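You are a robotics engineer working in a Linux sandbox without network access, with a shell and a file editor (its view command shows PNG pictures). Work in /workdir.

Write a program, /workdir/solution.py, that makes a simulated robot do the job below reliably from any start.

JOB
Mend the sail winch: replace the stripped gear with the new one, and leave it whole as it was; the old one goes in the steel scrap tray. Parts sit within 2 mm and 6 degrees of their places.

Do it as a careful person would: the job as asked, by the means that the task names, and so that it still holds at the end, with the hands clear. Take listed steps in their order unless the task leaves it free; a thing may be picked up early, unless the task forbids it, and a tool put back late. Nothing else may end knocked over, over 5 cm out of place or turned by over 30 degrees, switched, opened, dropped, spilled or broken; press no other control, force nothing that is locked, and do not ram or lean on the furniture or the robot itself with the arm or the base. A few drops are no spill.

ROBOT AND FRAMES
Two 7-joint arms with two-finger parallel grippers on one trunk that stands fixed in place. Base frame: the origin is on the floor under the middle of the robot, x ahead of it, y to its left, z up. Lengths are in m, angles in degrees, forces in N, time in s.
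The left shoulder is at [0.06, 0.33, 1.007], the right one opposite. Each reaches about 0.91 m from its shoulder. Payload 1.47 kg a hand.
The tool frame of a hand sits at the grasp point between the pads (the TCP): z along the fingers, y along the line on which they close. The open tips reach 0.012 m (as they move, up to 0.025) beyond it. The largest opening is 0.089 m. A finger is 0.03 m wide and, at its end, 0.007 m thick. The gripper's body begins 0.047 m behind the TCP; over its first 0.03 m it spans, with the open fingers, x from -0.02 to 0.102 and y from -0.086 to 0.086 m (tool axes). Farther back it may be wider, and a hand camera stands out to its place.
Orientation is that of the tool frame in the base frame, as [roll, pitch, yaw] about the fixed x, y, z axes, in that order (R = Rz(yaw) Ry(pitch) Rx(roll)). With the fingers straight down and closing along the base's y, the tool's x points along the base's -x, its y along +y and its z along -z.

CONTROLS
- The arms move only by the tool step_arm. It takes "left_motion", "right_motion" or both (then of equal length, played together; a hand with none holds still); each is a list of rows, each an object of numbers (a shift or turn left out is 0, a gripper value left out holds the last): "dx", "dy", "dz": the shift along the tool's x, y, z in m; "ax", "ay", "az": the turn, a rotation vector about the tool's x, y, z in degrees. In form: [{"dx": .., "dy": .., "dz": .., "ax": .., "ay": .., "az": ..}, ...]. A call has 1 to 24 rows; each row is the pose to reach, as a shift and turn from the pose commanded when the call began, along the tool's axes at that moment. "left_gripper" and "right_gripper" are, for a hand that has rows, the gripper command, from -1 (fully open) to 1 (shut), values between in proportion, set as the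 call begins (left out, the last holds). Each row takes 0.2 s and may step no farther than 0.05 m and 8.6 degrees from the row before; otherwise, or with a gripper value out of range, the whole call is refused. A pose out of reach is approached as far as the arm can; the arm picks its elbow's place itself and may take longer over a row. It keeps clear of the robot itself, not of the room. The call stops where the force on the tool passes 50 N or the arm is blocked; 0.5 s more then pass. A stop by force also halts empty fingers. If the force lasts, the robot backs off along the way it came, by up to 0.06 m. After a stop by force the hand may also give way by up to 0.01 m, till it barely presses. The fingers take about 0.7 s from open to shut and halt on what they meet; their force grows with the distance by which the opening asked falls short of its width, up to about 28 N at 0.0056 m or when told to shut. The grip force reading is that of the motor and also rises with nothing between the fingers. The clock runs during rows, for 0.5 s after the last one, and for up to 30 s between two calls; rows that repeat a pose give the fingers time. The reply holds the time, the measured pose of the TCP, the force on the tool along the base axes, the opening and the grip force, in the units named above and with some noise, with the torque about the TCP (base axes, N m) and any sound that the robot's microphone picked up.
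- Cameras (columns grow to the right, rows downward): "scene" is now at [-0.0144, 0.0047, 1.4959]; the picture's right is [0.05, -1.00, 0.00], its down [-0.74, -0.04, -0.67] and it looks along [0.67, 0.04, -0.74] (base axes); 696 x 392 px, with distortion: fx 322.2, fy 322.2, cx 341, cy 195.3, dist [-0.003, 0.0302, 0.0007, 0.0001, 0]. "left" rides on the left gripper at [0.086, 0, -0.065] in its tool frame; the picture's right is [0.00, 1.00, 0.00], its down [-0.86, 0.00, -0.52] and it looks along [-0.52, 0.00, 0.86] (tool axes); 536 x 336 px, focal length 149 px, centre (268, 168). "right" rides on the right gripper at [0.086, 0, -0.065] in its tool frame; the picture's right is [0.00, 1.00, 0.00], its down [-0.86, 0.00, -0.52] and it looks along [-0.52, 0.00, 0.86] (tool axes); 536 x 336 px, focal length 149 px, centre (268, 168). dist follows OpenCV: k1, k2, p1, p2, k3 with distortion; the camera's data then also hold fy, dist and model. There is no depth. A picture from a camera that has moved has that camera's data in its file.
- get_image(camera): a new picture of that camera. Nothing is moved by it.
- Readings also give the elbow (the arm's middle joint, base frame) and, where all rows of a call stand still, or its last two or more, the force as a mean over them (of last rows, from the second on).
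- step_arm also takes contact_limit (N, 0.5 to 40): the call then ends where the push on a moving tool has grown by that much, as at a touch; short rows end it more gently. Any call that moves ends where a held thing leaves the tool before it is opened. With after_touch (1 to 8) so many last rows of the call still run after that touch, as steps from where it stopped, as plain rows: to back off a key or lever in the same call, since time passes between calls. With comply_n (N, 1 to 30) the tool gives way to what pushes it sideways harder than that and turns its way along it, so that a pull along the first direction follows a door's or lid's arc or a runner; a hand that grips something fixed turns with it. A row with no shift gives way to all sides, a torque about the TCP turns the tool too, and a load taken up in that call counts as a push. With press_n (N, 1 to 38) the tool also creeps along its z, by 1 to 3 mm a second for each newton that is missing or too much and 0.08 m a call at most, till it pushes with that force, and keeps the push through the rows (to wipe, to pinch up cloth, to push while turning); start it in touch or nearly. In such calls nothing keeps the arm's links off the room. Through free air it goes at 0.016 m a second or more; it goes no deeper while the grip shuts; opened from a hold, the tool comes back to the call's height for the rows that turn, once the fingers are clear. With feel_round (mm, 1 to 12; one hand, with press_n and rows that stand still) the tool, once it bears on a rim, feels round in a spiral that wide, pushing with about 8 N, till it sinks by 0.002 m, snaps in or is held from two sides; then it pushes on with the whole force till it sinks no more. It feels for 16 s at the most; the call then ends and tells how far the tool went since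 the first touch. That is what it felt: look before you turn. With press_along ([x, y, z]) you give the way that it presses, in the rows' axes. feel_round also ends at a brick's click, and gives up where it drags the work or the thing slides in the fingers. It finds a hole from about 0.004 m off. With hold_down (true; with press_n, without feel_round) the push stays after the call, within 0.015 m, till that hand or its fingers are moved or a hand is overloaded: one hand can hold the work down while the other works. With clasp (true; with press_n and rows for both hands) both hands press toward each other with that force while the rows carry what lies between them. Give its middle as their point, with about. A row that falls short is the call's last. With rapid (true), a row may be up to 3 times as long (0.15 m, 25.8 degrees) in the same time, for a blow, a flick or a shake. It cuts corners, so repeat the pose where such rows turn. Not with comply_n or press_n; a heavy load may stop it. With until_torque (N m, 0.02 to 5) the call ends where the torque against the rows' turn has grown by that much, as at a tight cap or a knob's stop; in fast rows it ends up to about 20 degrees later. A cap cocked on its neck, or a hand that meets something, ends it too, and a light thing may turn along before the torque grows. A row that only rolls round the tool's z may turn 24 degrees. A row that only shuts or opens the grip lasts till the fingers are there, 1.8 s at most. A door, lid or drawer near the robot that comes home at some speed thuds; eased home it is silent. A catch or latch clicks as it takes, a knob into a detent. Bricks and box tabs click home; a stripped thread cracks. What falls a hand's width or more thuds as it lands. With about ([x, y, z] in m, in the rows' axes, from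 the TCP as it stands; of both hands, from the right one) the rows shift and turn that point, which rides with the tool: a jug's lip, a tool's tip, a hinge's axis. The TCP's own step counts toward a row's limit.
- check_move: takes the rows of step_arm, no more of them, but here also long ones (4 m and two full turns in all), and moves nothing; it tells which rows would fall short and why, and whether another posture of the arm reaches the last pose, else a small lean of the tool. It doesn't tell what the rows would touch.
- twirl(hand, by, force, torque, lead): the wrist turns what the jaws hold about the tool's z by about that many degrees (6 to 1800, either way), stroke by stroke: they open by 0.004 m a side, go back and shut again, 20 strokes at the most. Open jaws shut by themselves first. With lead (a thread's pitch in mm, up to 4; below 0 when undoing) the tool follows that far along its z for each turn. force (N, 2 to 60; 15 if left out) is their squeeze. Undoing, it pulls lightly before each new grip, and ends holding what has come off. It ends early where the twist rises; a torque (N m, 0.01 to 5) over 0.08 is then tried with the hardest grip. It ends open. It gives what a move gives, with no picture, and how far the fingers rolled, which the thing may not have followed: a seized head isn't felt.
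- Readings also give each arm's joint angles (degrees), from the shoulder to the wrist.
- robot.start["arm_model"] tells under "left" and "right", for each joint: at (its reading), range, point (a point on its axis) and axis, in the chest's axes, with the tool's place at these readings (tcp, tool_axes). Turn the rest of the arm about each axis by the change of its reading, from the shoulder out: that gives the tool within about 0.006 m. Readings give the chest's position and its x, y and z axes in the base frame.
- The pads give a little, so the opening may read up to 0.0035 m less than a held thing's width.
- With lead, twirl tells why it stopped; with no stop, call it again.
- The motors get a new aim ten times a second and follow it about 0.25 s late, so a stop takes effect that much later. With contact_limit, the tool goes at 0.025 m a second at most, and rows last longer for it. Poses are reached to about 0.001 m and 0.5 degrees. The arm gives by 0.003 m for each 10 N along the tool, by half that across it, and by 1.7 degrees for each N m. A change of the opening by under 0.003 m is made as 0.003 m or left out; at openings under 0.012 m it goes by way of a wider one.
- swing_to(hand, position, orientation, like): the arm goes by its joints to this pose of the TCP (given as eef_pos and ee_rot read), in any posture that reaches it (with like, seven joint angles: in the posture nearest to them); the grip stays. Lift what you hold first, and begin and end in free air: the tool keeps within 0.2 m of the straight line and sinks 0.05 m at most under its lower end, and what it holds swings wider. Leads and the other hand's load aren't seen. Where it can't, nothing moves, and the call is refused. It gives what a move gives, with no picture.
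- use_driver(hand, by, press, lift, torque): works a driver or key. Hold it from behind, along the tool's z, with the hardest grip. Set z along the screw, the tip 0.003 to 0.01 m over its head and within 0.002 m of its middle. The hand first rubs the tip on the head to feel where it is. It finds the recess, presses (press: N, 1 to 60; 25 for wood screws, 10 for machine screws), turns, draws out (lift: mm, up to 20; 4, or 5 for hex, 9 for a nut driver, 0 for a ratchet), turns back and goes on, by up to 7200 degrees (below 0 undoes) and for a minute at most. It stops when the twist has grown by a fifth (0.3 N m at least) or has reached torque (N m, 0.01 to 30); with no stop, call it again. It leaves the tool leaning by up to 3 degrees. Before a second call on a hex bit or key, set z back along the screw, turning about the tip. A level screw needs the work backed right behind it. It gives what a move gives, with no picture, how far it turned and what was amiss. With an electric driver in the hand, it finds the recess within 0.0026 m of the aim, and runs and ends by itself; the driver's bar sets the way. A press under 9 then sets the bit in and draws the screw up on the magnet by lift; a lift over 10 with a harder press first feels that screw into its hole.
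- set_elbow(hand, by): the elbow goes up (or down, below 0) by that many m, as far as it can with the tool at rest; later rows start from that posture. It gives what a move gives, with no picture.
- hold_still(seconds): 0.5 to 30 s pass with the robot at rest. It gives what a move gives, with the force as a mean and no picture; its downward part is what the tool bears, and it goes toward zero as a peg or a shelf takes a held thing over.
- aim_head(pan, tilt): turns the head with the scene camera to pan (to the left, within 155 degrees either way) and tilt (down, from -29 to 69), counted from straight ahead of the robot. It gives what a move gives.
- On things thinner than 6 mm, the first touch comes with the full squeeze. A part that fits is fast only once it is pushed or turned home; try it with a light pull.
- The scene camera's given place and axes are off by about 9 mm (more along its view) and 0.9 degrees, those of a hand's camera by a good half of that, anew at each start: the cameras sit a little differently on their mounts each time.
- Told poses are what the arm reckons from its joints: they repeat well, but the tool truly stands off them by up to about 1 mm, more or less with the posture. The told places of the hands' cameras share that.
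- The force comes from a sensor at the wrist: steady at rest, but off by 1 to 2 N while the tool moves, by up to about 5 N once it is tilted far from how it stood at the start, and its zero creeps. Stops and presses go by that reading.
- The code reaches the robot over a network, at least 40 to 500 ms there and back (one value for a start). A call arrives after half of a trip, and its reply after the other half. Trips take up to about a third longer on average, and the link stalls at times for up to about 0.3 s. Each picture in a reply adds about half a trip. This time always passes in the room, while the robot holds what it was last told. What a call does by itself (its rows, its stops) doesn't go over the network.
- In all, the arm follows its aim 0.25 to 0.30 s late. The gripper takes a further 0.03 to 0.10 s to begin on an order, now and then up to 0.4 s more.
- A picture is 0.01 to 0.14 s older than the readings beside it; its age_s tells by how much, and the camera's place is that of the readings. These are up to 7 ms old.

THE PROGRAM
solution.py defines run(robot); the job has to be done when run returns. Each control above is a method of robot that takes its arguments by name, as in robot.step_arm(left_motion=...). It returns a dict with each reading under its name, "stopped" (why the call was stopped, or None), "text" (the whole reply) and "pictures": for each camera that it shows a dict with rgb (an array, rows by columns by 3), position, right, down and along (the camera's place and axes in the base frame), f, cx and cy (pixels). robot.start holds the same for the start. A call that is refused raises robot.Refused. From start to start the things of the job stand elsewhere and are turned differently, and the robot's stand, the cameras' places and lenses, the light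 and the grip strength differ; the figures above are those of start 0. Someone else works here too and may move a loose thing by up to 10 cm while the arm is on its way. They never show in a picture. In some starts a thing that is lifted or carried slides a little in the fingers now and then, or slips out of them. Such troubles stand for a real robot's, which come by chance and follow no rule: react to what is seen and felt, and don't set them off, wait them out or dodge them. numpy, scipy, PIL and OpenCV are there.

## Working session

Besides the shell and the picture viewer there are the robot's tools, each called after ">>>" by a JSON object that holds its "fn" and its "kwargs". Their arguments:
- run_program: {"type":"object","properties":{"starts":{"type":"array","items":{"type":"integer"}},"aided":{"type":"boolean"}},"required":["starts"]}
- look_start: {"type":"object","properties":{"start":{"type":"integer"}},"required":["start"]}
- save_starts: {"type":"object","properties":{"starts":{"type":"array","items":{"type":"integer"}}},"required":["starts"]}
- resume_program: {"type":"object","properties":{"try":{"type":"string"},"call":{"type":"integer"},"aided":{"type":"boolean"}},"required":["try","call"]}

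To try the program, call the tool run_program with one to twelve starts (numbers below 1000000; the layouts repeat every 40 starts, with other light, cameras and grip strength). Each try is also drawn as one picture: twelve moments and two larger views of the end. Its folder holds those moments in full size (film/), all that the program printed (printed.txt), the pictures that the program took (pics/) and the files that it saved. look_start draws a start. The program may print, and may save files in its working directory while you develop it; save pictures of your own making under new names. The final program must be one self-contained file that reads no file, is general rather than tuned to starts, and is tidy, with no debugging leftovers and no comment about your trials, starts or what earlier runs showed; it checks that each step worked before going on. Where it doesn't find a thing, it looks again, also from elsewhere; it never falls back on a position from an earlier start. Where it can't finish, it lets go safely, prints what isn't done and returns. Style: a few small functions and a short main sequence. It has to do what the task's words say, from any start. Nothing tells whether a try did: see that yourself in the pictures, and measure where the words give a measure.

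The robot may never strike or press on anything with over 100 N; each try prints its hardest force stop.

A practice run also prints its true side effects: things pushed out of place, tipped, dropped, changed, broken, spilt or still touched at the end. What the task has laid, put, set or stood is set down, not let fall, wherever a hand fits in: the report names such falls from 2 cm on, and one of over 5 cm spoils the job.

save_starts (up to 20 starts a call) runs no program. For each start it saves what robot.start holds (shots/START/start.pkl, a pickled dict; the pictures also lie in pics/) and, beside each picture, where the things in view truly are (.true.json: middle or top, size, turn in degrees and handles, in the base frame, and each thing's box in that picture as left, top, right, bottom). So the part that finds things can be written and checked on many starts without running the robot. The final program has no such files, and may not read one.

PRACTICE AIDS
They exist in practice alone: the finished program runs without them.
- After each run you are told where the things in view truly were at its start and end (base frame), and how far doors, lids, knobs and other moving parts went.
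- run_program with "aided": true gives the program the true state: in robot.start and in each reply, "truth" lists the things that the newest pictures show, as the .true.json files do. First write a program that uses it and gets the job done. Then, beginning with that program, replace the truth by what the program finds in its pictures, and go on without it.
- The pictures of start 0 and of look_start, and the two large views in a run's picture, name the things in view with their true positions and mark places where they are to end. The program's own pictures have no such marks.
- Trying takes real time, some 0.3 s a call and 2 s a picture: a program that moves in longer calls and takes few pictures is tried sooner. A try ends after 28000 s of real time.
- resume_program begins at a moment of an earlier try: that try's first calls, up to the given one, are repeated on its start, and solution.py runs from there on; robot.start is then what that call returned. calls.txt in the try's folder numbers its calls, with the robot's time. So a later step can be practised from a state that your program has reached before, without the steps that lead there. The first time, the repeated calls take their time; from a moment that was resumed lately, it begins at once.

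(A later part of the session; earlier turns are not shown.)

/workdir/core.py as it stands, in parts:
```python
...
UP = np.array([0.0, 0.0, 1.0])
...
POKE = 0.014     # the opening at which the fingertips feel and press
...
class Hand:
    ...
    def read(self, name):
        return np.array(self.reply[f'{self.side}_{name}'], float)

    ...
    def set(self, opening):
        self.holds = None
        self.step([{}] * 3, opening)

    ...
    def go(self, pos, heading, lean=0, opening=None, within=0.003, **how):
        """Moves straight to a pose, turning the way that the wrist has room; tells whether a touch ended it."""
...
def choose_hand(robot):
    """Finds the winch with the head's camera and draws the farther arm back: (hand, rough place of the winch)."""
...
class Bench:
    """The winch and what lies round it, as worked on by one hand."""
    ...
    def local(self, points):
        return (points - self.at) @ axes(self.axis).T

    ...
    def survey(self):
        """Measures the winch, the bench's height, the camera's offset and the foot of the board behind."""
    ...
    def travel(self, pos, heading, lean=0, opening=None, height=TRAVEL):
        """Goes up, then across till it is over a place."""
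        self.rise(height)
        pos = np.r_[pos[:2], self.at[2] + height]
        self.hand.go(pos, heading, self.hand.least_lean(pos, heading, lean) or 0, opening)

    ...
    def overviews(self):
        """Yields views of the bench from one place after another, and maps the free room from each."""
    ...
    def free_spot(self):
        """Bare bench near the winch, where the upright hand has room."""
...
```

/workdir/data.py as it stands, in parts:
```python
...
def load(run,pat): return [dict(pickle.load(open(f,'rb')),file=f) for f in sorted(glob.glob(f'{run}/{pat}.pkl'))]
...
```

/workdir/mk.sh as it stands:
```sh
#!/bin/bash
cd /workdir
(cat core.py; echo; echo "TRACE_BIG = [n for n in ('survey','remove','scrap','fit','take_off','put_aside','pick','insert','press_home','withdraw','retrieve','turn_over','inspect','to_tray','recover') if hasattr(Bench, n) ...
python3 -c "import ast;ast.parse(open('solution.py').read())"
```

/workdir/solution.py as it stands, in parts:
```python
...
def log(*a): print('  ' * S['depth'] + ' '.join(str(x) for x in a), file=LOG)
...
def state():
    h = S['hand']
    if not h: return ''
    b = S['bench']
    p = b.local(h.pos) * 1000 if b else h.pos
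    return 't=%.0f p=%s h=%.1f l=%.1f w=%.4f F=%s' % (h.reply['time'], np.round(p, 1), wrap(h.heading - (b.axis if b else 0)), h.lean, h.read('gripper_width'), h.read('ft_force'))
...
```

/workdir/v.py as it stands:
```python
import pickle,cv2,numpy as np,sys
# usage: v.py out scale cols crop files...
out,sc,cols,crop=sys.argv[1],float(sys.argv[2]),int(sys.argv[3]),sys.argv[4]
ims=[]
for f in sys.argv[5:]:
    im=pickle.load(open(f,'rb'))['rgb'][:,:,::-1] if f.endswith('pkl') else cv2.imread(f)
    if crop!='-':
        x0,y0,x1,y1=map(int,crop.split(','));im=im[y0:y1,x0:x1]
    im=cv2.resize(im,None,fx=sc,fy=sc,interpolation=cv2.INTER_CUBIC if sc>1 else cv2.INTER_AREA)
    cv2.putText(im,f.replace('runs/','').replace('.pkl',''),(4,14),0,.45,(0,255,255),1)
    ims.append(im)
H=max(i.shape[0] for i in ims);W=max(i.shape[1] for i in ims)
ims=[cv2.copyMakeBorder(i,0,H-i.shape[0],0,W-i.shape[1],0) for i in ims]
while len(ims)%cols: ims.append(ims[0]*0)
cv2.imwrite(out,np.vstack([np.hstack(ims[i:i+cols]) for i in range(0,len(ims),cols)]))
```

```bash
cd /workdir && sed -n 315,362p core.py; python3 v.py m.png 1.5 2 - runs/018_start70/17.pkl runs/018_start70/18.pkl runs/018_start70/21.pkl runs/018_start70/14.pkl; cat runs/018_start70/calls.txt | sed -n 80,110p | cut -c1-150
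```

```text
        along = attitude(heading, lean).apply(UP)
        arm = pos - 0.247 * along - SHOULDER[self.side]
        out = arm - along * (arm @ along)
        return np.linalg.norm(arm - 0.076 * out / np.linalg.norm(out)) < 0.639 and 20 < self.twist(pos, heading) < 340

    def least_lean(self, pos, heading, near=0):
        leans = sorted(range(-30, 31, 2), key=lambda lean: abs(lean - near))
        return next((lean for lean in leans if self.reaches(pos, heading, lean)), None)

    def go(self, pos, heading, lean=0, opening=None, within=0.003, **how):
        """Moves straight to a pose, turning the way that the wrist has room; tells whether a touch ended it."""
        for _ in range(5):
            turn = wrap(heading - self.heading)
            free = self.sign * (self.twist(pos, heading) - self.read('joint angles')[6] - 180)
            turn += 360 * round((free - turn) / 360)
            n = int(max(np.linalg.norm(pos - self.pos) / 0.03, np.hypot(turn, lean - self.lean) / 7.5)) + 1
            rows, back = [], self.rot.inv()
            for k in np.arange(1, min(n, 22) + 1) / n:
                rot = attitude(self.heading + k * turn, self.lean + k * (lean - self.lean))
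                row = np.r_[back.apply(k * (pos - self.pos)), (back * rot).as_rotvec(degrees=True)]
                rows.append(dict(zip(('dx', 'dy', 'dz', 'ax', 'ay', 'az'), row.tolist())))
            if self.step(rows, opening, **how):
                return True
            opening = None
            if n <= 22 and np.abs(pos - self.pos).max() < within:
                break
        if np.linalg.norm(pos - self.pos) > 0.006:
            raise Trouble('a place is out of reach')
        return False

    def visit(self, pos, heading):
        """Looks from this pose, or from as near to it as the arm gets."""
        inward = -unit(bearing(pos - SHOULDER[self.side]))
        pos = next((pos + d * inward for d in np.arange(0, 0.3, 0.01) if self.reaches(pos + d * inward, heading)), pos)
        self.go(pos, heading, 0, OPEN)
        return self.look()


def hand_corners(opening):
    """Points on the outside of the fingers, the gripper's body and its camera, in the tool's frame."""
    y = opening / 2
    side = [(0.015, y + 0.008, TIP), (0.015, y + 0.02, 0), (0.015, y + 0.035, -0.02), (0.025, y + 0.042, -0.047)]
    camera = [(x, y, -0.047) for x in (0.05, 0.075, 0.102) for y in (-0.018, 0.018)]
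    return np.array([(a * x, b * y, z) for x, y, z in side for a in (-1, 0, 1) for b in (-1, 1)] + camera)


def choose_hand(robot):
    """Finds the winch with the head's camera and draws the farther arm back: (hand, rough place of the winch)."""
80 120.2 s step_arm
81 122.7 s step_arm
82 124.1 s step_arm
83 125.3 s step_arm
84 126.5 s step_arm
85 128.7 s step_arm
86 128.8 s get_image
87 130.2 s step_arm
88 130.3 s get_image
89 132.1 s step_arm
90 132.2 s get_image
91 134.7 s step_arm
92 134.8 s get_image
93 135.7 s step_arm
94 135.8 s get_image
95 137.8 s step_arm
96 138.7 s step_arm
97 140.1 s step_arm
98 141.0 s step_arm
99 142.1 s step_arm
100 143.3 s step_arm
101 145.0 s step_arm
102 147.4 s step_arm
103 148.4 s step_arm
104 151.5 s step_arm
105 151.6 s get_image
106 155.1 s step_arm
107 155.2 s get_image
108 158.6 s step_arm
109 158.7 s get_image
110 160.6 s step_arm
```

View /workdir/m.png

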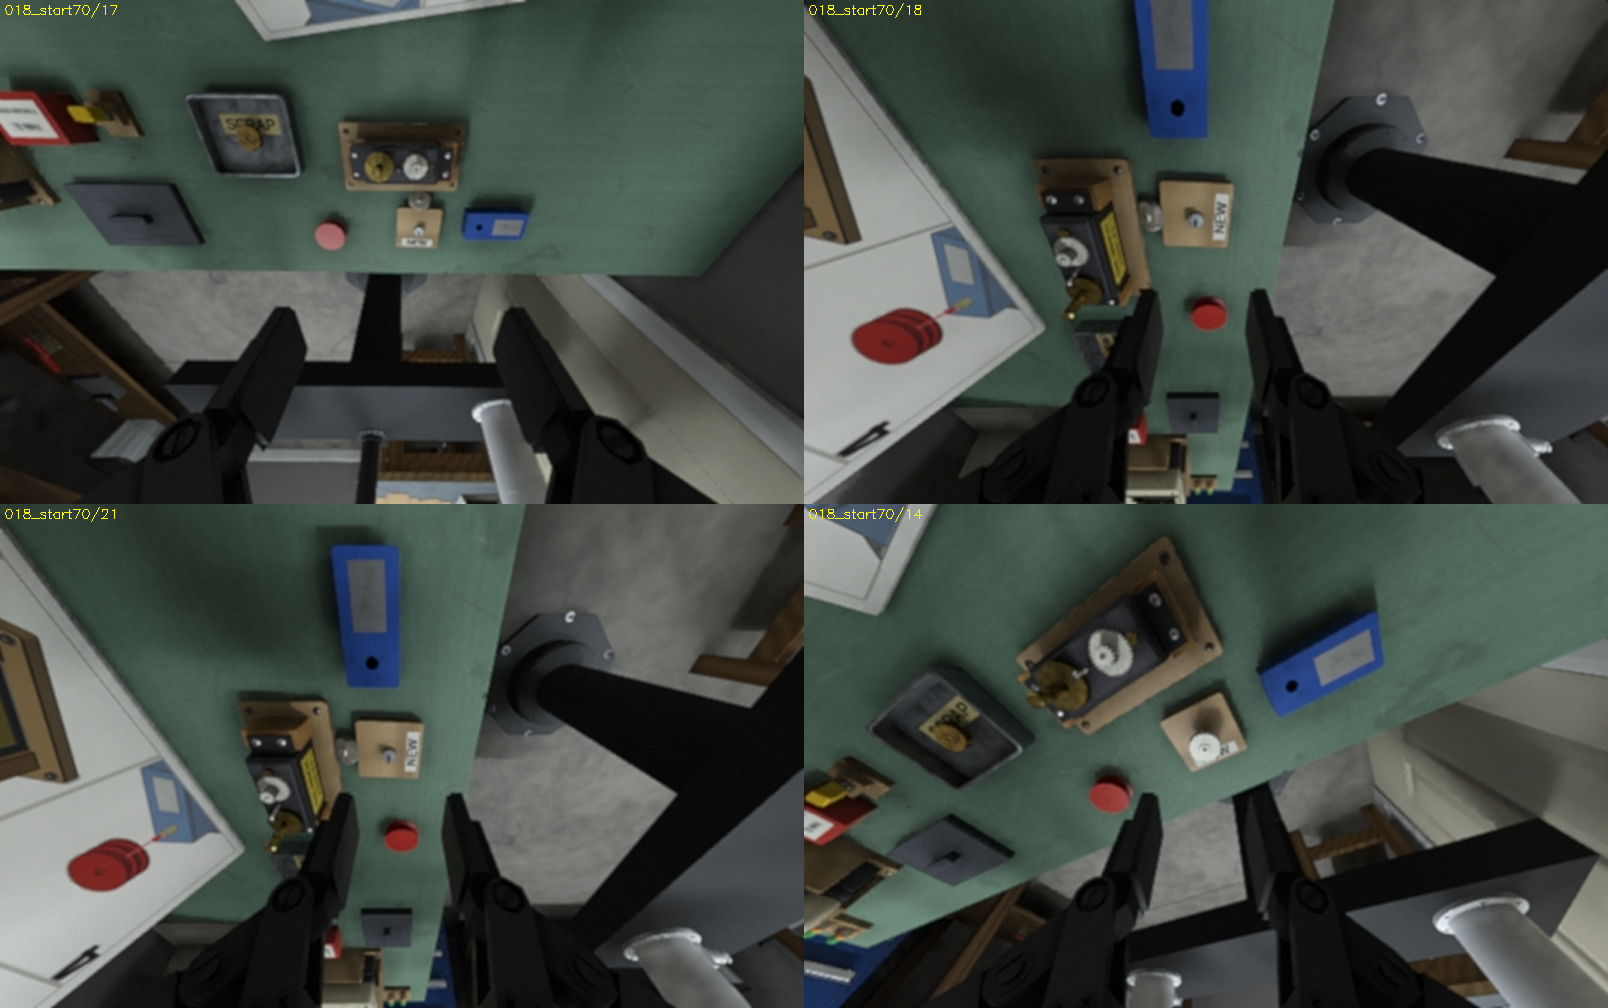

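```bash
cd /workdir && grep -hE 'INJECT|LANDED' runs/017*/log.txt | tr -s ' ' | sed -e 's/ h=.*//' | paste - - | cut -c1-170; echo; grep -HE 'LANDED|Dropped' runs/01[4568]*/log.txt | tr -s ' ' | cut -c1-200; python3 - <<'E'
import pickle
p=pickle.load(open('runs/018_start70/17.pkl','rb'))
for k,t in p['truth'].items(): print(t)
E
```

```text
 INJECT drum t=61 p=[ 20.5 -0.3 124.5]	LANDED drum 8 ([21.0, -1.0, 80.0], 'tilt', 0, 'yaw', 0, [0.038, 0.038, 0.015])
 INJECT drum t=54 p=[ -9.7 106. 121.3]	LANDED drum 8 ([-17.0, 110.0, 7.0], 'tilt', 0, 'yaw', -32, [0.038, 0.038, 0.015])
 INJECT cover t=80 p=[ -0.2 -0.1 119.3]	LANDED cover 10 ([-1.0, 1.0, 59.0], 'tilt', 0, 'yaw', 0, [0.074, 0.036, 0.024])
 INJECT drum t=53 p=[ 25. 89.8 125.3]	LANDED drum 8 ([23.0, 83.0, 7.0], 'tilt', 0, 'yaw', 0, [0.038, 0.038, 0.015])
 INJECT cover t=84 p=[ 51.3 38.1 125.1]	LANDED cover 10 None
 INJECT stripped gear t=110 p=[ 4.3 0.3 125.2]	LANDED stripped gear 12 None
 INJECT new gear t=133 p=[-130.2 40.1 125.2]	LANDED new gear 18 None
 INJECT drum t=57 p=[ -0.8 93.1 124.4]	LANDED drum 8 ([0.0, 91.0, 7.0], 'tilt', 0, 'yaw', 3, [0.038, 0.038, 0.015])
 INJECT cover t=87 p=[ 41.4 41.6 125.3]	LANDED cover 10 ([50.0, 156.0, 12.0], 'tilt', 180, 'yaw', -35, [0.074, 0.036, 0.024])
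 INJECT stripped gear t=113 p=[-26.9 32.3 124.8]	LANDED stripped gear 12 ([-22.0, 70.0, 8.0], 'tilt', 39, 'yaw', 26, [0.023, 0.023, 0.014])
 INJECT new gear t=134 p=[-84.3 17.6 124.4]	LANDED new gear 18 ([-80.0, 23.0, 8.0], 'tilt', 40, 'yaw', -33, [0.023, 0.023, 0.014])
 INJECT drum t=55 p=[ 19.7 3.2 126.3]	LANDED drum 8 ([-14.0, 2.0, 89.0], 'tilt', 90, 'yaw', -163, [0.038, 0.038, 0.015])
 INJECT drum t=59 p=[ 32.6 9.4 124.3]	LANDED drum 8 ([536.0, 3253.0, -733.0], 'tilt', 0, 'yaw', -149, [0.038, 0.038, 0.015])
 INJECT cover t=93 p=[ 22.6 12.7 124.9]	LANDED cover 10 ([39.0, -12.0, 52.0], 'tilt', 45, 'yaw', -7, [0.074, 0.036, 0.024])
 INJECT drum t=51 p=[ 20.5 2.9 126.6]	LANDED drum 8 ([16.0, -76.0, 7.0], 'tilt', 180, 'yaw', -47, [0.038, 0.038, 0.015])
 INJECT cover t=83 p=[ 0.4 -0.2 106.6]	LANDED cover 10 ([1.0, 1.0, 59.0], 'tilt', 0, 'yaw', 1, [0.074, 0.036, 0.024])
 INJECT drum t=60 p=[ 8.3 50.5 125.8]	LANDED drum 8 ([8.0, 66.0, 7.0], 'tilt', 0, 'yaw', -1, [0.038, 0.038, 0.015])
 INJECT cover t=92 p=[ 18.1 18.9 125.1]	LANDED cover 10 ([64.0, 74.0, 17.0], 'tilt', 173, 'yaw', -80, [0.074, 0.036, 0.024])
 INJECT stripped gear t=118 p=[-30. 33.7 125.6]	LANDED stripped gear 12 ([-16.0, 158.0, 11.0], 'tilt', 90, 'yaw', 84, [0.023, 0.023, 0.014])
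 INJECT new gear t=145 p=[ -0.4 -1.7 125.2]	LANDED new gear 18 ([-263.0, 84.0, 8.0], 'tilt', 40, 'yaw', 69, [0.023, 0.023, 0.014])
 INJECT drum t=62 p=[ 9. 37.2 124.6]	LANDED drum 8 ([9.0, 102.0, 7.0], 'tilt', 180, 'yaw', 0, [0.038, 0.038, 0.015])
 INJECT cover t=92 p=[-41.4 52.5 124. ]	LANDED cover 10 ([-71.0, 154.0, 12.0], 'tilt', 180, 'yaw', 15, [0.074, 0.036, 0.024])
 INJECT stripped gear t=121 p=[ 3.1 0.3 121.5]	LANDED stripped gear 12 ([-2.0, -1.0, 69.0], 'tilt', 46, 'yaw', 20, [0.023, 0.023, 0.014])
 INJECT new gear t=154 p=[-85.8 -0.6 124.5]	LANDED new gear 18 ([-85.0, -1.0, 7.0], 'tilt', 0, 'yaw', 24, [0.023, 0.023, 0.014])
 INJECT drum t=67 p=[ 12.6 43.2 125.3]	LANDED drum 8 ([13.0, 134.0, 7.0], 'tilt', 180, 'yaw', 0, [0.038, 0.038, 0.015])
 INJECT cover t=104 p=[-28.8 -7.5 125.4]	LANDED cover 10 None
 INJECT stripped gear t=134 p=[-39.2 -10.9 125.5]	LANDED stripped gear 12 None
 INJECT new gear t=162 p=[-62.1 28.4 124.9]	LANDED new gear 18 ([-92.0, 133.0, 8.0], 'tilt', 39, 'yaw', -42, [0.023, 0.023, 0.014])
 INJECT drum t=64 p=[-37.3 69.3 126.4]	LANDED drum 8 ([-30.0, 65.0, 7.0], 'tilt', 0, 'yaw', 0, [0.038, 0.038, 0.015])
 INJECT cover t=98 p=[-13.5 8.9 125. ]	LANDED cover 10 ([-23.0, 35.0, 30.0], 'tilt', 75, 'yaw', 1, [0.074, 0.036, 0.024])
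 INJECT stripped gear t=124 p=[-42.5 39.6 125. ]	LANDED stripped gear 12 ([-152.0, -74.0, 8.0], 'tilt', 41, 'yaw', -155, [0.023, 0.023, 0.014])
 INJECT new gear t=152 p=[-171. 3.3 124.8]	LANDED new gear 18 ([-119.0, -24.0, 7.0], 'tilt', 0, 'yaw', -92, [0.023, 0.023, 0.014])
 INJECT drum t=55 p=[ 17.1 21.9 123.3]	LANDED drum 8 ([93.0, 454.0, -733.0], 'tilt', 180, 'yaw', 150, [0.038, 0.038, 0.015])
 INJECT cover t=87 p=[ 11.5 55.4 123. ]	LANDED cover 10 ([10.0, 102.0, 18.0], 'tilt', 90, 'yaw', 27, [0.074, 0.036, 0.024])
 INJECT stripped gear t=114 p=[ 50. 38.7 125.5]	LANDED stripped gear 12 ([60.0, 103.0, 11.0], 'tilt', 90, 'yaw', 136, [0.023, 0.023, 0.014])
 INJECT new gear t=138 p=[-118.5 84.5 125.3]	LANDED new gear 18 ([-119.0, 85.0, 27.0], 'tilt', 0, 'yaw', 34, [0.023, 0.023, 0.014])

runs/016_start52/log.txt: ! put_aside Dropped('a part slipped out of the fingers') t=96 p=[-129.7 -18.2 124.6] h=-0.0 l=0.0 w=0.0000 F=[0.1 0.1 0.2]
runs/016_start55/log.txt: ! set_down Dropped('a part slipped out of the fingers') t=147 p=[161.6 -19.7 71.1] h=29.9 l=0.1 w=0.0000 F=[-0.4 0.1 0. ]
runs/018_start70/log.txt: ! insert Dropped('a part slipped out of the fingers') t=143 p=[-11.3 47.3 125.2] h=33.2 l=-0.0 w=0.0000 F=[-0.1 -0.1 0. ]
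runs/018_start70/log.txt: LANDED new gear 17 ([-23.0, 48.0, 9.0], 'tilt', 40, 'yaw', -116)
{'name': 'new gear', 'centre': [0.607, -0.103, 0.748], 'size': [0.023, 0.023, 0.014], 'yaw': 154.0, 'tilt': 40, 'foot_top_z': [0.733, 0.763]}
{'name': 'gear cover', 'centre': [0.58, -0.198, 0.752], 'size': [0.074, 0.036, 0.024], 'yaw': -90.0, 'tilt': 0, 'foot_top_z': [0.74, 0.764]}
{'name': 'winch drum', 'centre': [0.559, 0.014, 0.747], 'size': [0.038, 0.038, 0.015], 'yaw': -90.0, 'tilt': 0, 'foot_top_z': [0.74, 0.755]}
{'name': 'stripped gear', 'centre': [0.675, 0.081, 0.751], 'size': [0.023, 0.023, 0.014], 'yaw': 0.0, 'tilt': 0, 'foot_top_z': [0.744, 0.758]}
{'name': 'peg block', 'centre': [0.571, -0.103, 0.755], 'size': [0.056, 0.056, 0.03], 'yaw': -92.0, 'tilt': 0, 'foot_top_z': [0.74, 0.77]}
{'name': 'steel scrap tray', 'centre': [0.675, 0.08, 0.75], 'size': [0.096, 0.076, 0.02], 'yaw': -90.0, 'tilt': 0, 'foot_top_z': [0.74, 0.76]}
{'name': 'leaflet', 'centre': [0.874, -0.153, 0.873], 'size': [0.42, 0.193, 0.265], 'yaw': -83.0, 'tilt': 0, 'foot_top_z': [0.74, 1.005]}
{'name': 'crystal holder', 'centre': [0.695, 0.217, 0.761], 'size': [0.017, 0.012, 0.027], 'yaw': -90.0, 'tilt': 0, 'foot_top_z': [0.748, 0.775]}
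{'name': 'crystal block', 'centre': [0.695, 0.217, 0.748], 'size': [0.03, 0.04, 0.016], 'yaw': -90.0, 'tilt': 0, 'foot_top_z': [0.74, 0.756]}
{'name': 'battery hatch', 'centre': [0.582, 0.259, 0.751], 'size': [0.126, 0.084, 0.023], 'yaw': -90.0, 'tilt': 0, 'foot_top_z': [0.74, 0.763]}
{'name': 'radio module', 'centre': [0.69, 0.285, 0.754], 'size': [0.06, 0.044, 0.028], 'yaw': -90.0, 'tilt': 0, 'foot_top_z': [0.74, 0.768]}
```

```bash
cd /workdir && grep -nE 'find|err|grip|pick|insert|Traceback|!' runs/018_start62/log.txt | cut -c1-150 | head -60; python3 - <<'E'
import pickle,glob,numpy as np
for f in sorted(glob.glob('runs/018_start62/*.pkl')):
    p=pickle.load(open(f,'rb'))
    print(f[-6:], p['time'], {k:np.round(t['centre'][:2],3).tolist() for k,t in p['truth'].items() if 'peg' in k or 'block' in k or 'new' in k})
E
```

```text
19:    < grip True t=52 p=[20.8  0.4 98.9] h=-0.2 l=-0.1 w=0.0381 F=[-2.2 -0.3  0.9]
34:    < grip True t=95 p=[-0.4  0.7 78.5] h=-0.0 l=-0.0 w=0.0359 F=[-2.9 -0.5  0.8]
50:    < grip True t=138 p=[ 3.8  0.4 81.1] h=0.1 l=0.0 w=0.0229 F=[-2.6 -0.4  0.6]
67:  > pick (new gear)
69:    < find ([ 0.6282 -0.28    0.7597], 0) 
70:        err [-2.  -1.2 -0.3] -97.0 tilt 0
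73:    < find ([ 0.6282 -0.279   0.7597], 0) 
74:        err [-1.  -1.2 -0.3] -97.0 tilt 0
77:    < find ([ 0.628  -0.2788  0.7597], 0) 
78:        err [-0.8 -1.  -0.3] -97.0 tilt 0
81:    < find ([ 0.6282 -0.2786  0.7597], 0) 
82:        err [-0.6 -1.2 -0.3] -97.0 tilt 0
84:    < grip True t=188 p=[-197.9   27.4   51.6] h=-0.1 l=0.1 w=0.0229 F=[ 0.5 -0.4  0. ]
85:  < pick 90.0307 t=190 p=[-198.6   27.5   77.4] h=-0.0 l=0.1 w=0.0229 F=[0.6 0.  0.1]
86:  > insert (new gear, 90.0307)
87:  < insert True t=198 p=[ 3.5  0.5 80.4] h=0.2 l=0.0 w=0.0229 F=[ 0.6 -0.1  1.5]
96:  > pick (cover)
98:    < find ([ 0.5606 -0.1741  0.7397], 88.8034) 
99:        err [-1.1 -0.6 -0.3] -1.2 tilt 0
102:    < find ([ 0.5601 -0.1736  0.7397], 90.0264) 
103:        err [-0.6 -0.1 -0.3] 0.0 tilt 0
106:    < find None 
108:    < find ([ 0.5676 -0.2438  0.7397], 88.0151) 
109:        err [-0.8 -0.6 -0.3] -1.0 tilt 0
112:    < find ([ 0.5674 -0.2443  0.7397], 89.5055) 
113:        err [-1.3 -0.4 -0.3] 0.5 tilt 0
116:    < find ([ 0.5677 -0.2434  0.7397], 89.3246) 
117:        err [-0.4 -0.7 -0.3] 0.3 tilt 0
120:    < find ([ 0.5676 -0.2437  0.7397], 89.3953) 
121:        err [-0.7 -0.6 -0.3] 0.4 tilt 0
123:    < grip True t=247 p=[-163.6   86.8   36.4] h=-0.7 l=0.2 w=0.0359 F=[-2.3 -0.5 15.2]
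124:  < pick 90.0307 t=250 p=[-162.4   88.3   58.4] h=-0.6 l=-0.4 w=0.0359 F=[ 0.2 -0.3 -0.2]
125:  > insert (cover, 90.0307)
128:  < insert True t=277 p=[-1.9  1.2 83.4] h=-0.0 l=0.3 w=0.0359 F=[3.9 1.9 1.4]
141:  > pick (drum)
143:    < find ([ 0.5459 -0.088   0.7397], 79.2936) 
144:        err [-1.   4.1 -0.3] -10.7 tilt 0
147:    < find ([ 0.5501 -0.0878  0.7397], 236.2622) 
148:        err [-0.8 -0.1 -0.3] 146.3 tilt 0
151:    < find ([ 0.5505 -0.088   0.7397], 318.4299) 
152:        err [-1.  -0.5 -0.3] -131.6 tilt 0
155:    < find ([ 0.5505 -0.0878  0.7397], 205.4297) 
156:        err [-0.8 -0.5 -0.3] 115.4 tilt 0
158:    < grip True t=324 p=[ -6.7 105.3  27.8] h=0.3 l=-0.2 w=0.0381 F=[ 0.6 -0.4  0. ]
159:  < pick 90.0307 t=325 p=[ -7.4 105.3  53.6] h=-0.1 l=0.3 w=0.0381 F=[ 0.7 -0.5  0. ]
160:  > insert (drum, 90.0307)
162:  < insert True t=332 p=[21.7  0.4 99.7] h=-0.1 l=-0.4 w=0.0381 F=[ 0.  -0.5  0.6]
00.pkl 7.3 {'new gear': [0.627, -0.278], 'peg block': [0.627, -0.278], 'crystal block': [0.695, 0.217]}
01.pkl 10.8 {'new gear': [0.627, -0.278], 'peg block': [0.627, -0.278], 'crystal block': [0.695, 0.217]}
02.pkl 14.9 {'new gear': [0.627, -0.278], 'peg block': [0.627, -0.278], 'crystal block': [0.695, 0.217]}
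03.pkl 17.6 {'new gear': [0.627, -0.278], 'crystal block': [0.695, 0.217], 'peg block': [0.627, -0.278]}
04.pkl 21.8 {'new gear': [0.627, -0.278], 'crystal block': [0.695, 0.217], 'peg block': [0.627, -0.278]}
05.pkl 24.3 {'new gear': [0.627, -0.278], 'peg block': [0.627, -0.278], 'crystal block': [0.695, 0.217]}
06.pkl 26.8 {'new gear': [0.627, -0.278], 'peg block': [0.627, -0.278], 'crystal block': [0.695, 0.217]}
07.pkl 37.2 {'new gear': [0.627, -0.278], 'peg block': [0.627, -0.278], 'crystal block': [0.695, 0.217]}
08.pkl 79.0 {'new gear': [0.627, -0.278], 'peg block': [0.627, -0.278], 'crystal block': [0.695, 0.217]}
09.pkl 121.2 {'new gear': [0.627, -0.278], 'peg block': [0.627, -0.278], 'crystal block': [0.695, 0.217]}
10.pkl 149.1 {'new gear': [0.627, -0.278], 'crystal block': [0.695, 0.217], 'peg block': [0.627, -0.278]}
11.pkl 153.2 {'new gear': [0.627, -0.278], 'crystal block': [0.695, 0.217], 'peg block': [0.627, -0.278]}
12.pkl 165.5 {'new gear': [0.627, -0.278], 'peg block': [0.627, -0.278], 'crystal block': [0.695, 0.217]}
13.pkl 167.7 {'new gear': [0.627, -0.278], 'peg block': [0.627, -0.278], 'crystal block': [0.695, 0.217]}
14.pkl 172.0 {'new gear': [0.627, -0.278], 'peg block': [0.627, -0.278]}
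15.pkl 175.4 {'new gear': [0.627, -0.278], 'peg block': [0.627, -0.278]}
16.pkl 177.2 {'new gear': [0.627, -0.278], 'peg block': [0.627, -0.278]}
17.pkl 211.9 {'new gear': [0.655, -0.077], 'peg block': [0.628, -0.278], 'crystal block': [0.695, 0.217]}
18.pkl 216.1 {'new gear': [0.655, -0.077], 'peg block': [0.628, -0.278], 'crystal block': [0.695, 0.217]}
19.pkl 220.3 {'new gear': [0.655, -0.077], 'peg block': [0.628, -0.278], 'crystal block': [0.695, 0.217]}
20.pkl 226.0 {'new gear': [0.655, -0.077], 'peg block': [0.628, -0.278], 'crystal block': [0.695, 0.217]}
21.pkl 230.3 {'new gear': [0.655, -0.077], 'peg block': [0.628, -0.278]}
22.pkl 234.4 {'new gear': [0.655, -0.077], 'peg block': [0.628, -0.278]}
23.pkl 236.3 {'new gear': [0.655, -0.077], 'peg block': [0.628, -0.278]}
24.pkl 306.2 {'new gear': [0.655, -0.077], 'peg block': [0.615, -0.279], 'crystal block': [0.695, 0.217]}
25.pkl 310.3 {'new gear': [0.655, -0.077], 'peg block': [0.615, -0.279], 'crystal block': [0.695, 0.217]}
26.pkl 314.6 {'new gear': [0.655, -0.077], 'peg block': [0.615, -0.279], 'crystal block': [0.695, 0.217]}
27.pkl 316.5 {'new gear': [0.655, -0.077], 'peg block': [0.615, -0.279], 'crystal block': [0.695, 0.217]}
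28.pkl 360.2 {'new gear': [0.655, -0.077], 'peg block': [0.615, -0.279], 'crystal block': [0.695, 0.217]}
```

```bash
cd /workdir && sed -n 106,135p runs/018_start62/log.txt | cut -c1-220; python3 v.py m.png 1.5 2 - runs/018_start62/20.pkl runs/018_start62/21.pkl runs/018_start62/23.pkl runs/018_start62/24.pkl
```

```text
    < find None 
    look 20
    < find ([ 0.5676 -0.2438  0.7397], 88.0151) 
        err [-0.8 -0.6 -0.3] -1.0 tilt 0
    < plan ([ 0.5676 -0.2438  0.7727], 88.0151, 0) 
    look 21
    < find ([ 0.5674 -0.2443  0.7397], 89.5055) 
        err [-1.3 -0.4 -0.3] 0.5 tilt 0
    < plan ([ 0.5674 -0.2443  0.7727], 89.5055, 0) 
    look 22
    < find ([ 0.5677 -0.2434  0.7397], 89.3246) 
        err [-0.4 -0.7 -0.3] 0.3 tilt 0
    < plan ([ 0.5677 -0.2434  0.7727], 89.3246, 0) 
    look 23
    < find ([ 0.5676 -0.2437  0.7397], 89.3953) 
        err [-0.7 -0.6 -0.3] 0.4 tilt 0
    < plan ([ 0.5676 -0.2437  0.7727], 89.3953, 0) 
    < grip True t=247 p=[-163.6   86.8   36.4] h=-0.7 l=0.2 w=0.0359 F=[-2.3 -0.5 15.2]
  < pick 90.0307 t=250 p=[-162.4   88.3   58.4] h=-0.6 l=-0.4 w=0.0359 F=[ 0.2 -0.3 -0.2]
  > insert (cover, 90.0307)
    . {'contact_limit': 3}  touch t=258 p=[-0.6 -0.3 92.2] h=0.4 l=-0.1 w=0.0359 F=[-0.1 -0.3 -0.1]
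    . {'press_n': 4, 'feel_round': 4} the right tool went since the first touch: [-0.0014, -0.0009, -0.0004]  t=277 p=[-1.9  1.2 83.4] h=-0.0 l=0.3 w=0.0359 F=[3.9 1.9 1.4]
  < insert True t=277 p=[-1.9  1.2 83.4] h=-0.0 l=0.3 w=0.0359 F=[3.9 1.9 1.4]
  > press_home (cover)
      . {'contact_limit': 2}  touch t=284 p=[-0.1 -0.6 96.5] h=-0.0 l=0.2 w=0.0141 F=[ 0.6 -0.2  0.8]
    < feel_top 0.0010 t=284 p=[-0.1 -0.6 96.5] h=-0.0 l=0.2 w=0.0141 F=[ 0.6 -0.2  0.8]
    . {'press_n': 8, 'comply_n': 2}   t=286 p=[ 0.3 -1.1 96.2] h=-0.0 l=0.2 w=0.0144 F=[-1.5 -1.1  8.5]
    . {'press_n': 14, 'comply_n': 2}   t=288 p=[ 0.6 -1.1 96.2] h=-0.0 l=0.1 w=0.0144 F=[-2.6 -1.7 14.9]
    . {'press_n': 20, 'comply_n': 2}   t=291 p=[ 0.5 -1.  96.1] h=-0.0 l=0.2 w=0.0144 F=[-1.8 -1.2 20.2]
    . {'press_n': 28, 'comply_n': 2} heard: snap  t=294 p=[ 0.5 -0.  94. ] h=0.1 l=0.2 w=0.0155 F=[-0.9  0.3 25.5]
```

View /workdir/m.png

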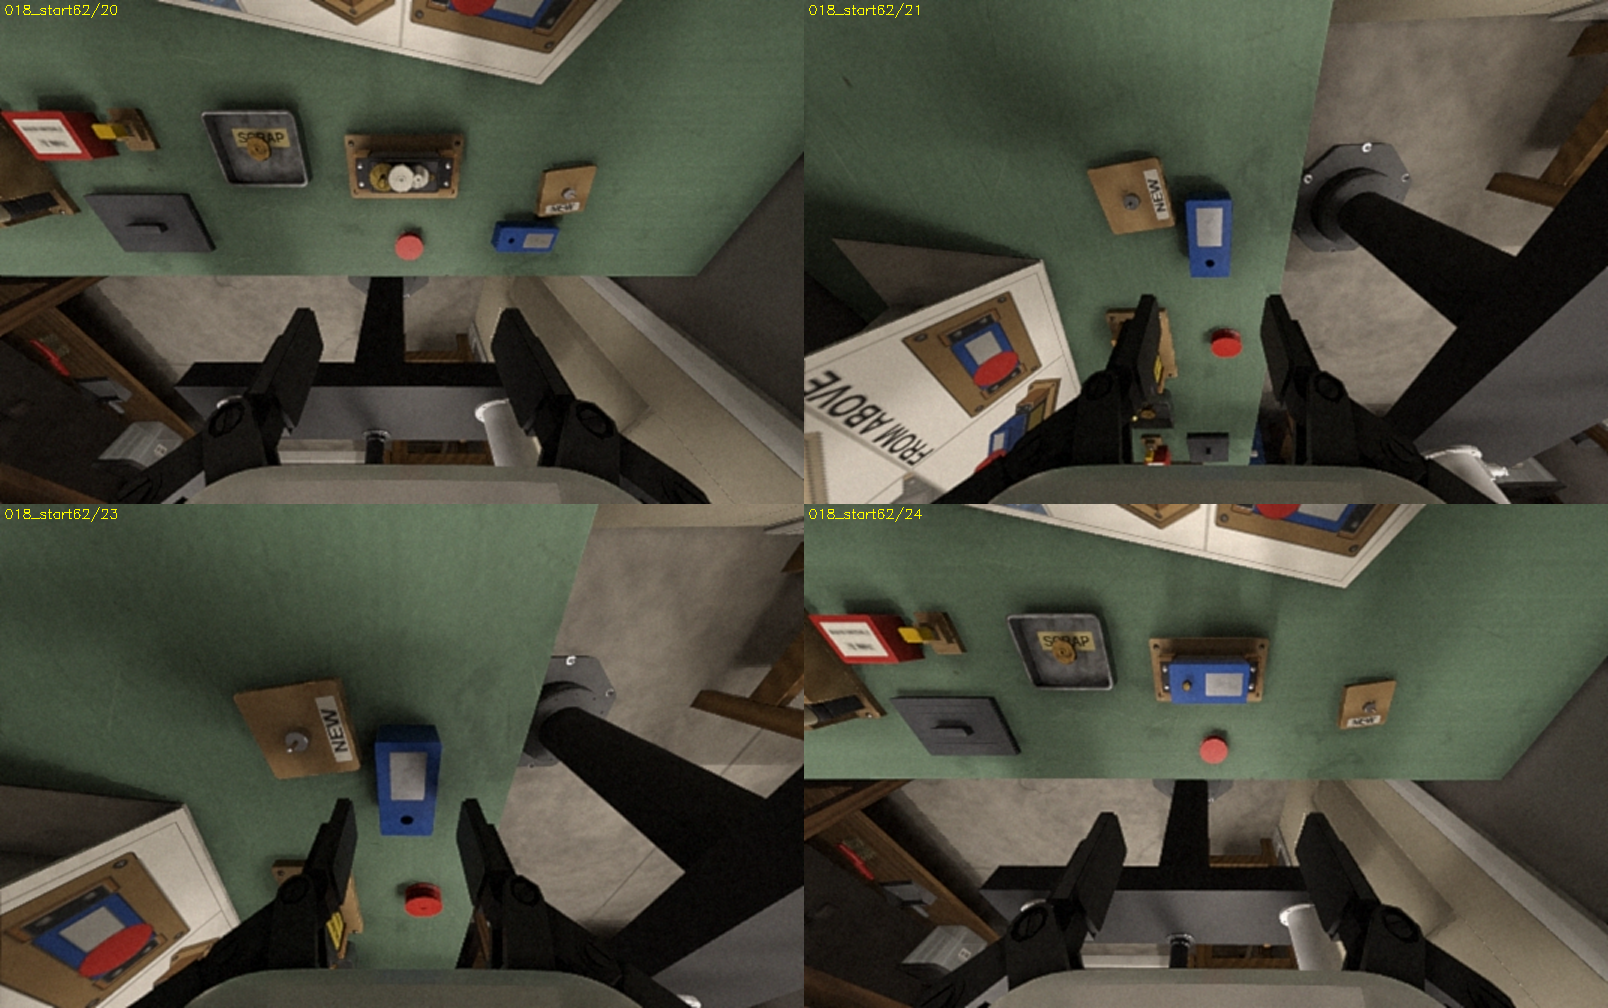

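```bash
cd /workdir && cp core.py core_v1.py && cat > x2.py <<'E'


def run(robot):
    b = Bench(*choose_hand(robot)); b.survey(); hand = b.hand
    next(b.overviews())
    spot = b.free_spot(); home = b.axis + 90
    log('spot', b.local(spot))
    b.travel(spot, home, 0, POKE)
    for w in (0.014, 0.023, 0.038, 0.05, 0.06, 0.0735, 0.089):
        hand.go(spot + 0.034 * UP, home, 0); hand.set(w)
        hand.go(spot + 0.005 * UP, home, 0, contact_limit=2)
        log('TIP', w, state())
    hand.go(spot + 0.05 * UP, home, 0); hand.set(0.023)
    for lean in (15, -15, -30, -45, -60, -70, -78):
        try:
            hand.go(spot + 0.045 * UP, home, lean)
            hand.go(spot + 0.005 * UP, home, lean, contact_limit=2)
            log('LEAN', lean, state(), hand.read('joint angles'), hand.read('torque'), hand.read('elbow'))
            hand.go(spot + 0.045 * UP, home, lean)
        except Trouble as e: log('T', e)
    robot.get_image(camera='scene')
    log('END')
E
./mk.sh && cat x2.py >> solution.py; python3 - <<'E'
import pickle
s=pickle.load(open('/workdir/shots/0/start.pkl','rb'))
print(s['arm_model']['right'])
E
```

```text
{'at': [20.29, -23.0, -2.94, 117.33, -1.02, 85.58, -162.28], 'range': [[-175.0, 175.0], [-116.0, 118.0], [-175.0, 175.0], [-3.0, 181.0], [-175.0, 175.0], [-95.0, 178.0], [-175.0, 175.0]], 'point': [[0.06, -0.33, 0.0], [0.06, -0.33, 0.0], [-0.0474, -0.3697, 0.2697], [-0.0012, -0.3555, 0.2902], [0.3303, -0.2515, 0.3415], [0.3303, -0.2515, 0.3415], [0.4028, -0.2282, 0.2446]], 'axis': [[0.0, 0.0, 1.0], [-0.3468, 0.9379, 0.0], [-0.3665, -0.1355, 0.9205], [-0.3021, 0.9531, 0.02], [0.95, 0.3028, -0.0759], [-0.3035, 0.9528, 0.0022], [0.0005, 0.0025, -1.0]], 'slides': [False, False, False, False, False, False, False], 'tcp': [0.4028, -0.2278, 0.0948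], 'tool_axes': [[-1.0, 0.001, -0.0005], [0.001, 1.0, 0.0025], [0.0005, 0.0025, -1.0]]}
```

>>> {"fn": "run_program", "kwargs": {"starts": [81], "aided": true}}

```text
start 81: the program ran to its end; ended at 85 s after 66 calls; force stops 0; side effects: none; picture: runs/019_start81/film.png
truly, at the start (base frame, m): new gear middle [0.667, -0.246, 0.767], turned -59.0 degrees; gear cover middle [0.705, -0.08, 0.798], turned -90.0 degrees; winch drum middle [0.705, -0.059, 0.818], turned -90.0 degrees; steel scrap tray top [0.725, 0.08, 0.744], turned -90.0 degrees; battery hatch middle [0.632, 0.259, 0.751], turned -90.0 degrees; peg block middle [0.667, -0.246, 0.755], turned -59.0 degrees; crystal holder middle [0.745, 0.217, 0.761], turned -90.0 degrees; steel scrap tray middle [0.725, 0.08, 0.75], turned -90.0 degrees; crystal block middle [0.745, 0.217, 0.748], turned -90.0 degrees
truly, at the end (base frame, m): new gear middle [0.667, -0.246, 0.767], turned -59.0 degrees; gear cover middle [0.705, -0.08, 0.798], turned -90.0 degrees; winch drum middle [0.705, -0.059, 0.818], turned -90.0 degrees; steel scrap tray top [0.725, 0.08, 0.744], turned -90.0 degrees; peg block middle [0.667, -0.246, 0.755], turned -59.0 degrees; steel scrap tray middle [0.725, 0.08, 0.75], turned -90.0 degrees; leaflet middle [0.893, -0.146, 0.873], turned -93.0 degrees; crystal holder middle [0.745, 0.217, 0.761], turned -90.0 degrees; crystal block middle [0.745, 0.217, 0.748], turned -90.0 degrees; battery hatch middle [0.632, 0.259, 0.751], turned -90.0 degrees; radio module middle [0.74, 0.285, 0.754], turned -90.0 degrees
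```

```bash
cd /workdir && grep -E 'SURVEY|spot|TIP|LEAN|^T ' runs/019_start81/log.txt | cut -c1-250; ls runs/019_start81/pics runs/019_start81/film; f=$(ls runs/019_start81/pics/*scene.png | tail -1); python3 v.py m.png 1.2 2 - $f $(ls runs/019_start81/film/*.png | tail -3)
```

```text
SURVEY [ 0.7059 -0.0796  0.7399] 90.20081187444619 [-2.57 -0.98  3.5   0.09 -0.02 -0.4 ] back -0.096
SURVEYERR [ 0.4 -0.9 -0.1] 0.20
< free_spot [ 0.5999 -0.082   0.7399] 
spot [-0.002  0.106  0.   ]
TIP 0.014 t=35 p=[ -2.9 105.5  25.4] h=89.8 l=0.1 w=0.0143 F=[-0.1 -0.1  0.4]
TIP 0.023 t=39 p=[ -2.7 105.5  25.5] h=89.8 l=0.1 w=0.0231 F=[-0.2 -0.3  0.6]
TIP 0.038 t=42 p=[ -1.5 107.   24.6] h=90.3 l=-0.3 w=0.0385 F=[-0.3 -0.2  1. ]
TIP 0.05 t=46 p=[ -1.5 105.3  23.2] h=89.8 l=0.2 w=0.0504 F=[-0.2  0.   1. ]
TIP 0.06 t=50 p=[ -2.1 106.8  21.3] h=90.3 l=0.1 w=0.0605 F=[0.2 0.  1.2]
TIP 0.0735 t=54 p=[ -2.2 106.1  19.7] h=90.0 l=-0.4 w=0.0733 F=[0.1 0.3 0.1]
TIP 0.089 t=57 p=[ -1.5 105.7  20.7] h=90.0 l=0.1 w=0.0889 F=[0.1 0.1 0.1]
LEAN 15 t=62 p=[ -1.6 105.6  46.6] h=90.0 l=14.5 w=0.0229 F=[ 0.2 -0.3 -0.1] [ 39.3  49.7 -24.9  76.3  25.3  73.    9.2] [ 0.05  0.04 -0.01] [ 0.2711 -0.186   1.16  ]
LEAN -15 t=66 p=[ -1.6 106.9  28.4] h=90.0 l=-14.4 w=0.0229 F=[-0.2  0.3  1.5] [ 54.4  37.2 -29.2 111.1  23.9  24.6  11.3] [-0.09  0.05 -0.02] [ 0.2048 -0.171   1.213 ]
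LEAN -30 t=69 p=[ -1.9 106.4  29.6] h=90.1 l=-29.9 w=0.0229 F=[0.2 0.3 1.3] [ 60.9  37.7 -31.2 121.8  23.3   0.6  15.8] [-0.07  0.03 -0.02] [ 0.188  -0.1561  1.2109]
LEAN -45 t=73 p=[ -1.8 105.9  28.7] h=89.9 l=-44.8 w=0.0229 F=[0.  0.9 1.4] [ 67.3  44.8 -33.6 127.   26.2 -20.7  21.4] [-0.1   0.05 -0.12] [ 0.1781 -0.1219  1.1839]
LEAN -60 t=77 p=[ -1.9 105.8  25.6] h=89.9 l=-60.2 w=0.0229 F=[0.6 0.6 0.8] [ 72.   57.4 -34.4 126.4  34.8 -39.3  25.7] [-0.03  0.03 -0.08] [ 0.1721 -0.0821  1.1289]
LEAN -70 t=80 p=[ -1.4 105.6  22.9] h=89.9 l=-69.9 w=0.0229 F=[0.5 0.7 0.9] [ 73.8  66.8 -34.1 122.6  43.  -48.6  27. ] [-0.02  0.04 -0.09] [ 0.168  -0.0629  1.083 ]
LEAN -78 t=84 p=[ -0.7 106.7  20.2] h=90.0 l=-78.0 w=0.0229 F=[0.5 1.1 1.3] [ 74.3  74.6 -33.3 117.5  50.5 -55.5  27. ] [-0.02  0.07 -0.11] [ 0.167  -0.055   1.0421]
runs/019_start81/film:
00_0s.png
01_7s.png
02_18s.png
03_25s.png
04_37s.png
05_43s.png
06_54s.png
07_60s.png
08_71s.png
09_77s.png
10_85s.png
11_85s.png

runs/019_start81/pics:
000_left.json
000_left.png
000_right.json
000_right.png
000_scene.json
000_scene.png
004_right.json
004_right.png
006_right.json
006_right.png
009_right.json
009_right.png
011_right.json
011_right.png
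014_right.json
014_right.png
016_right.json
016_right.png
018_right.json
018_right.png
024_right.json
024_right.png
080_scene.json
080_scene.png
```

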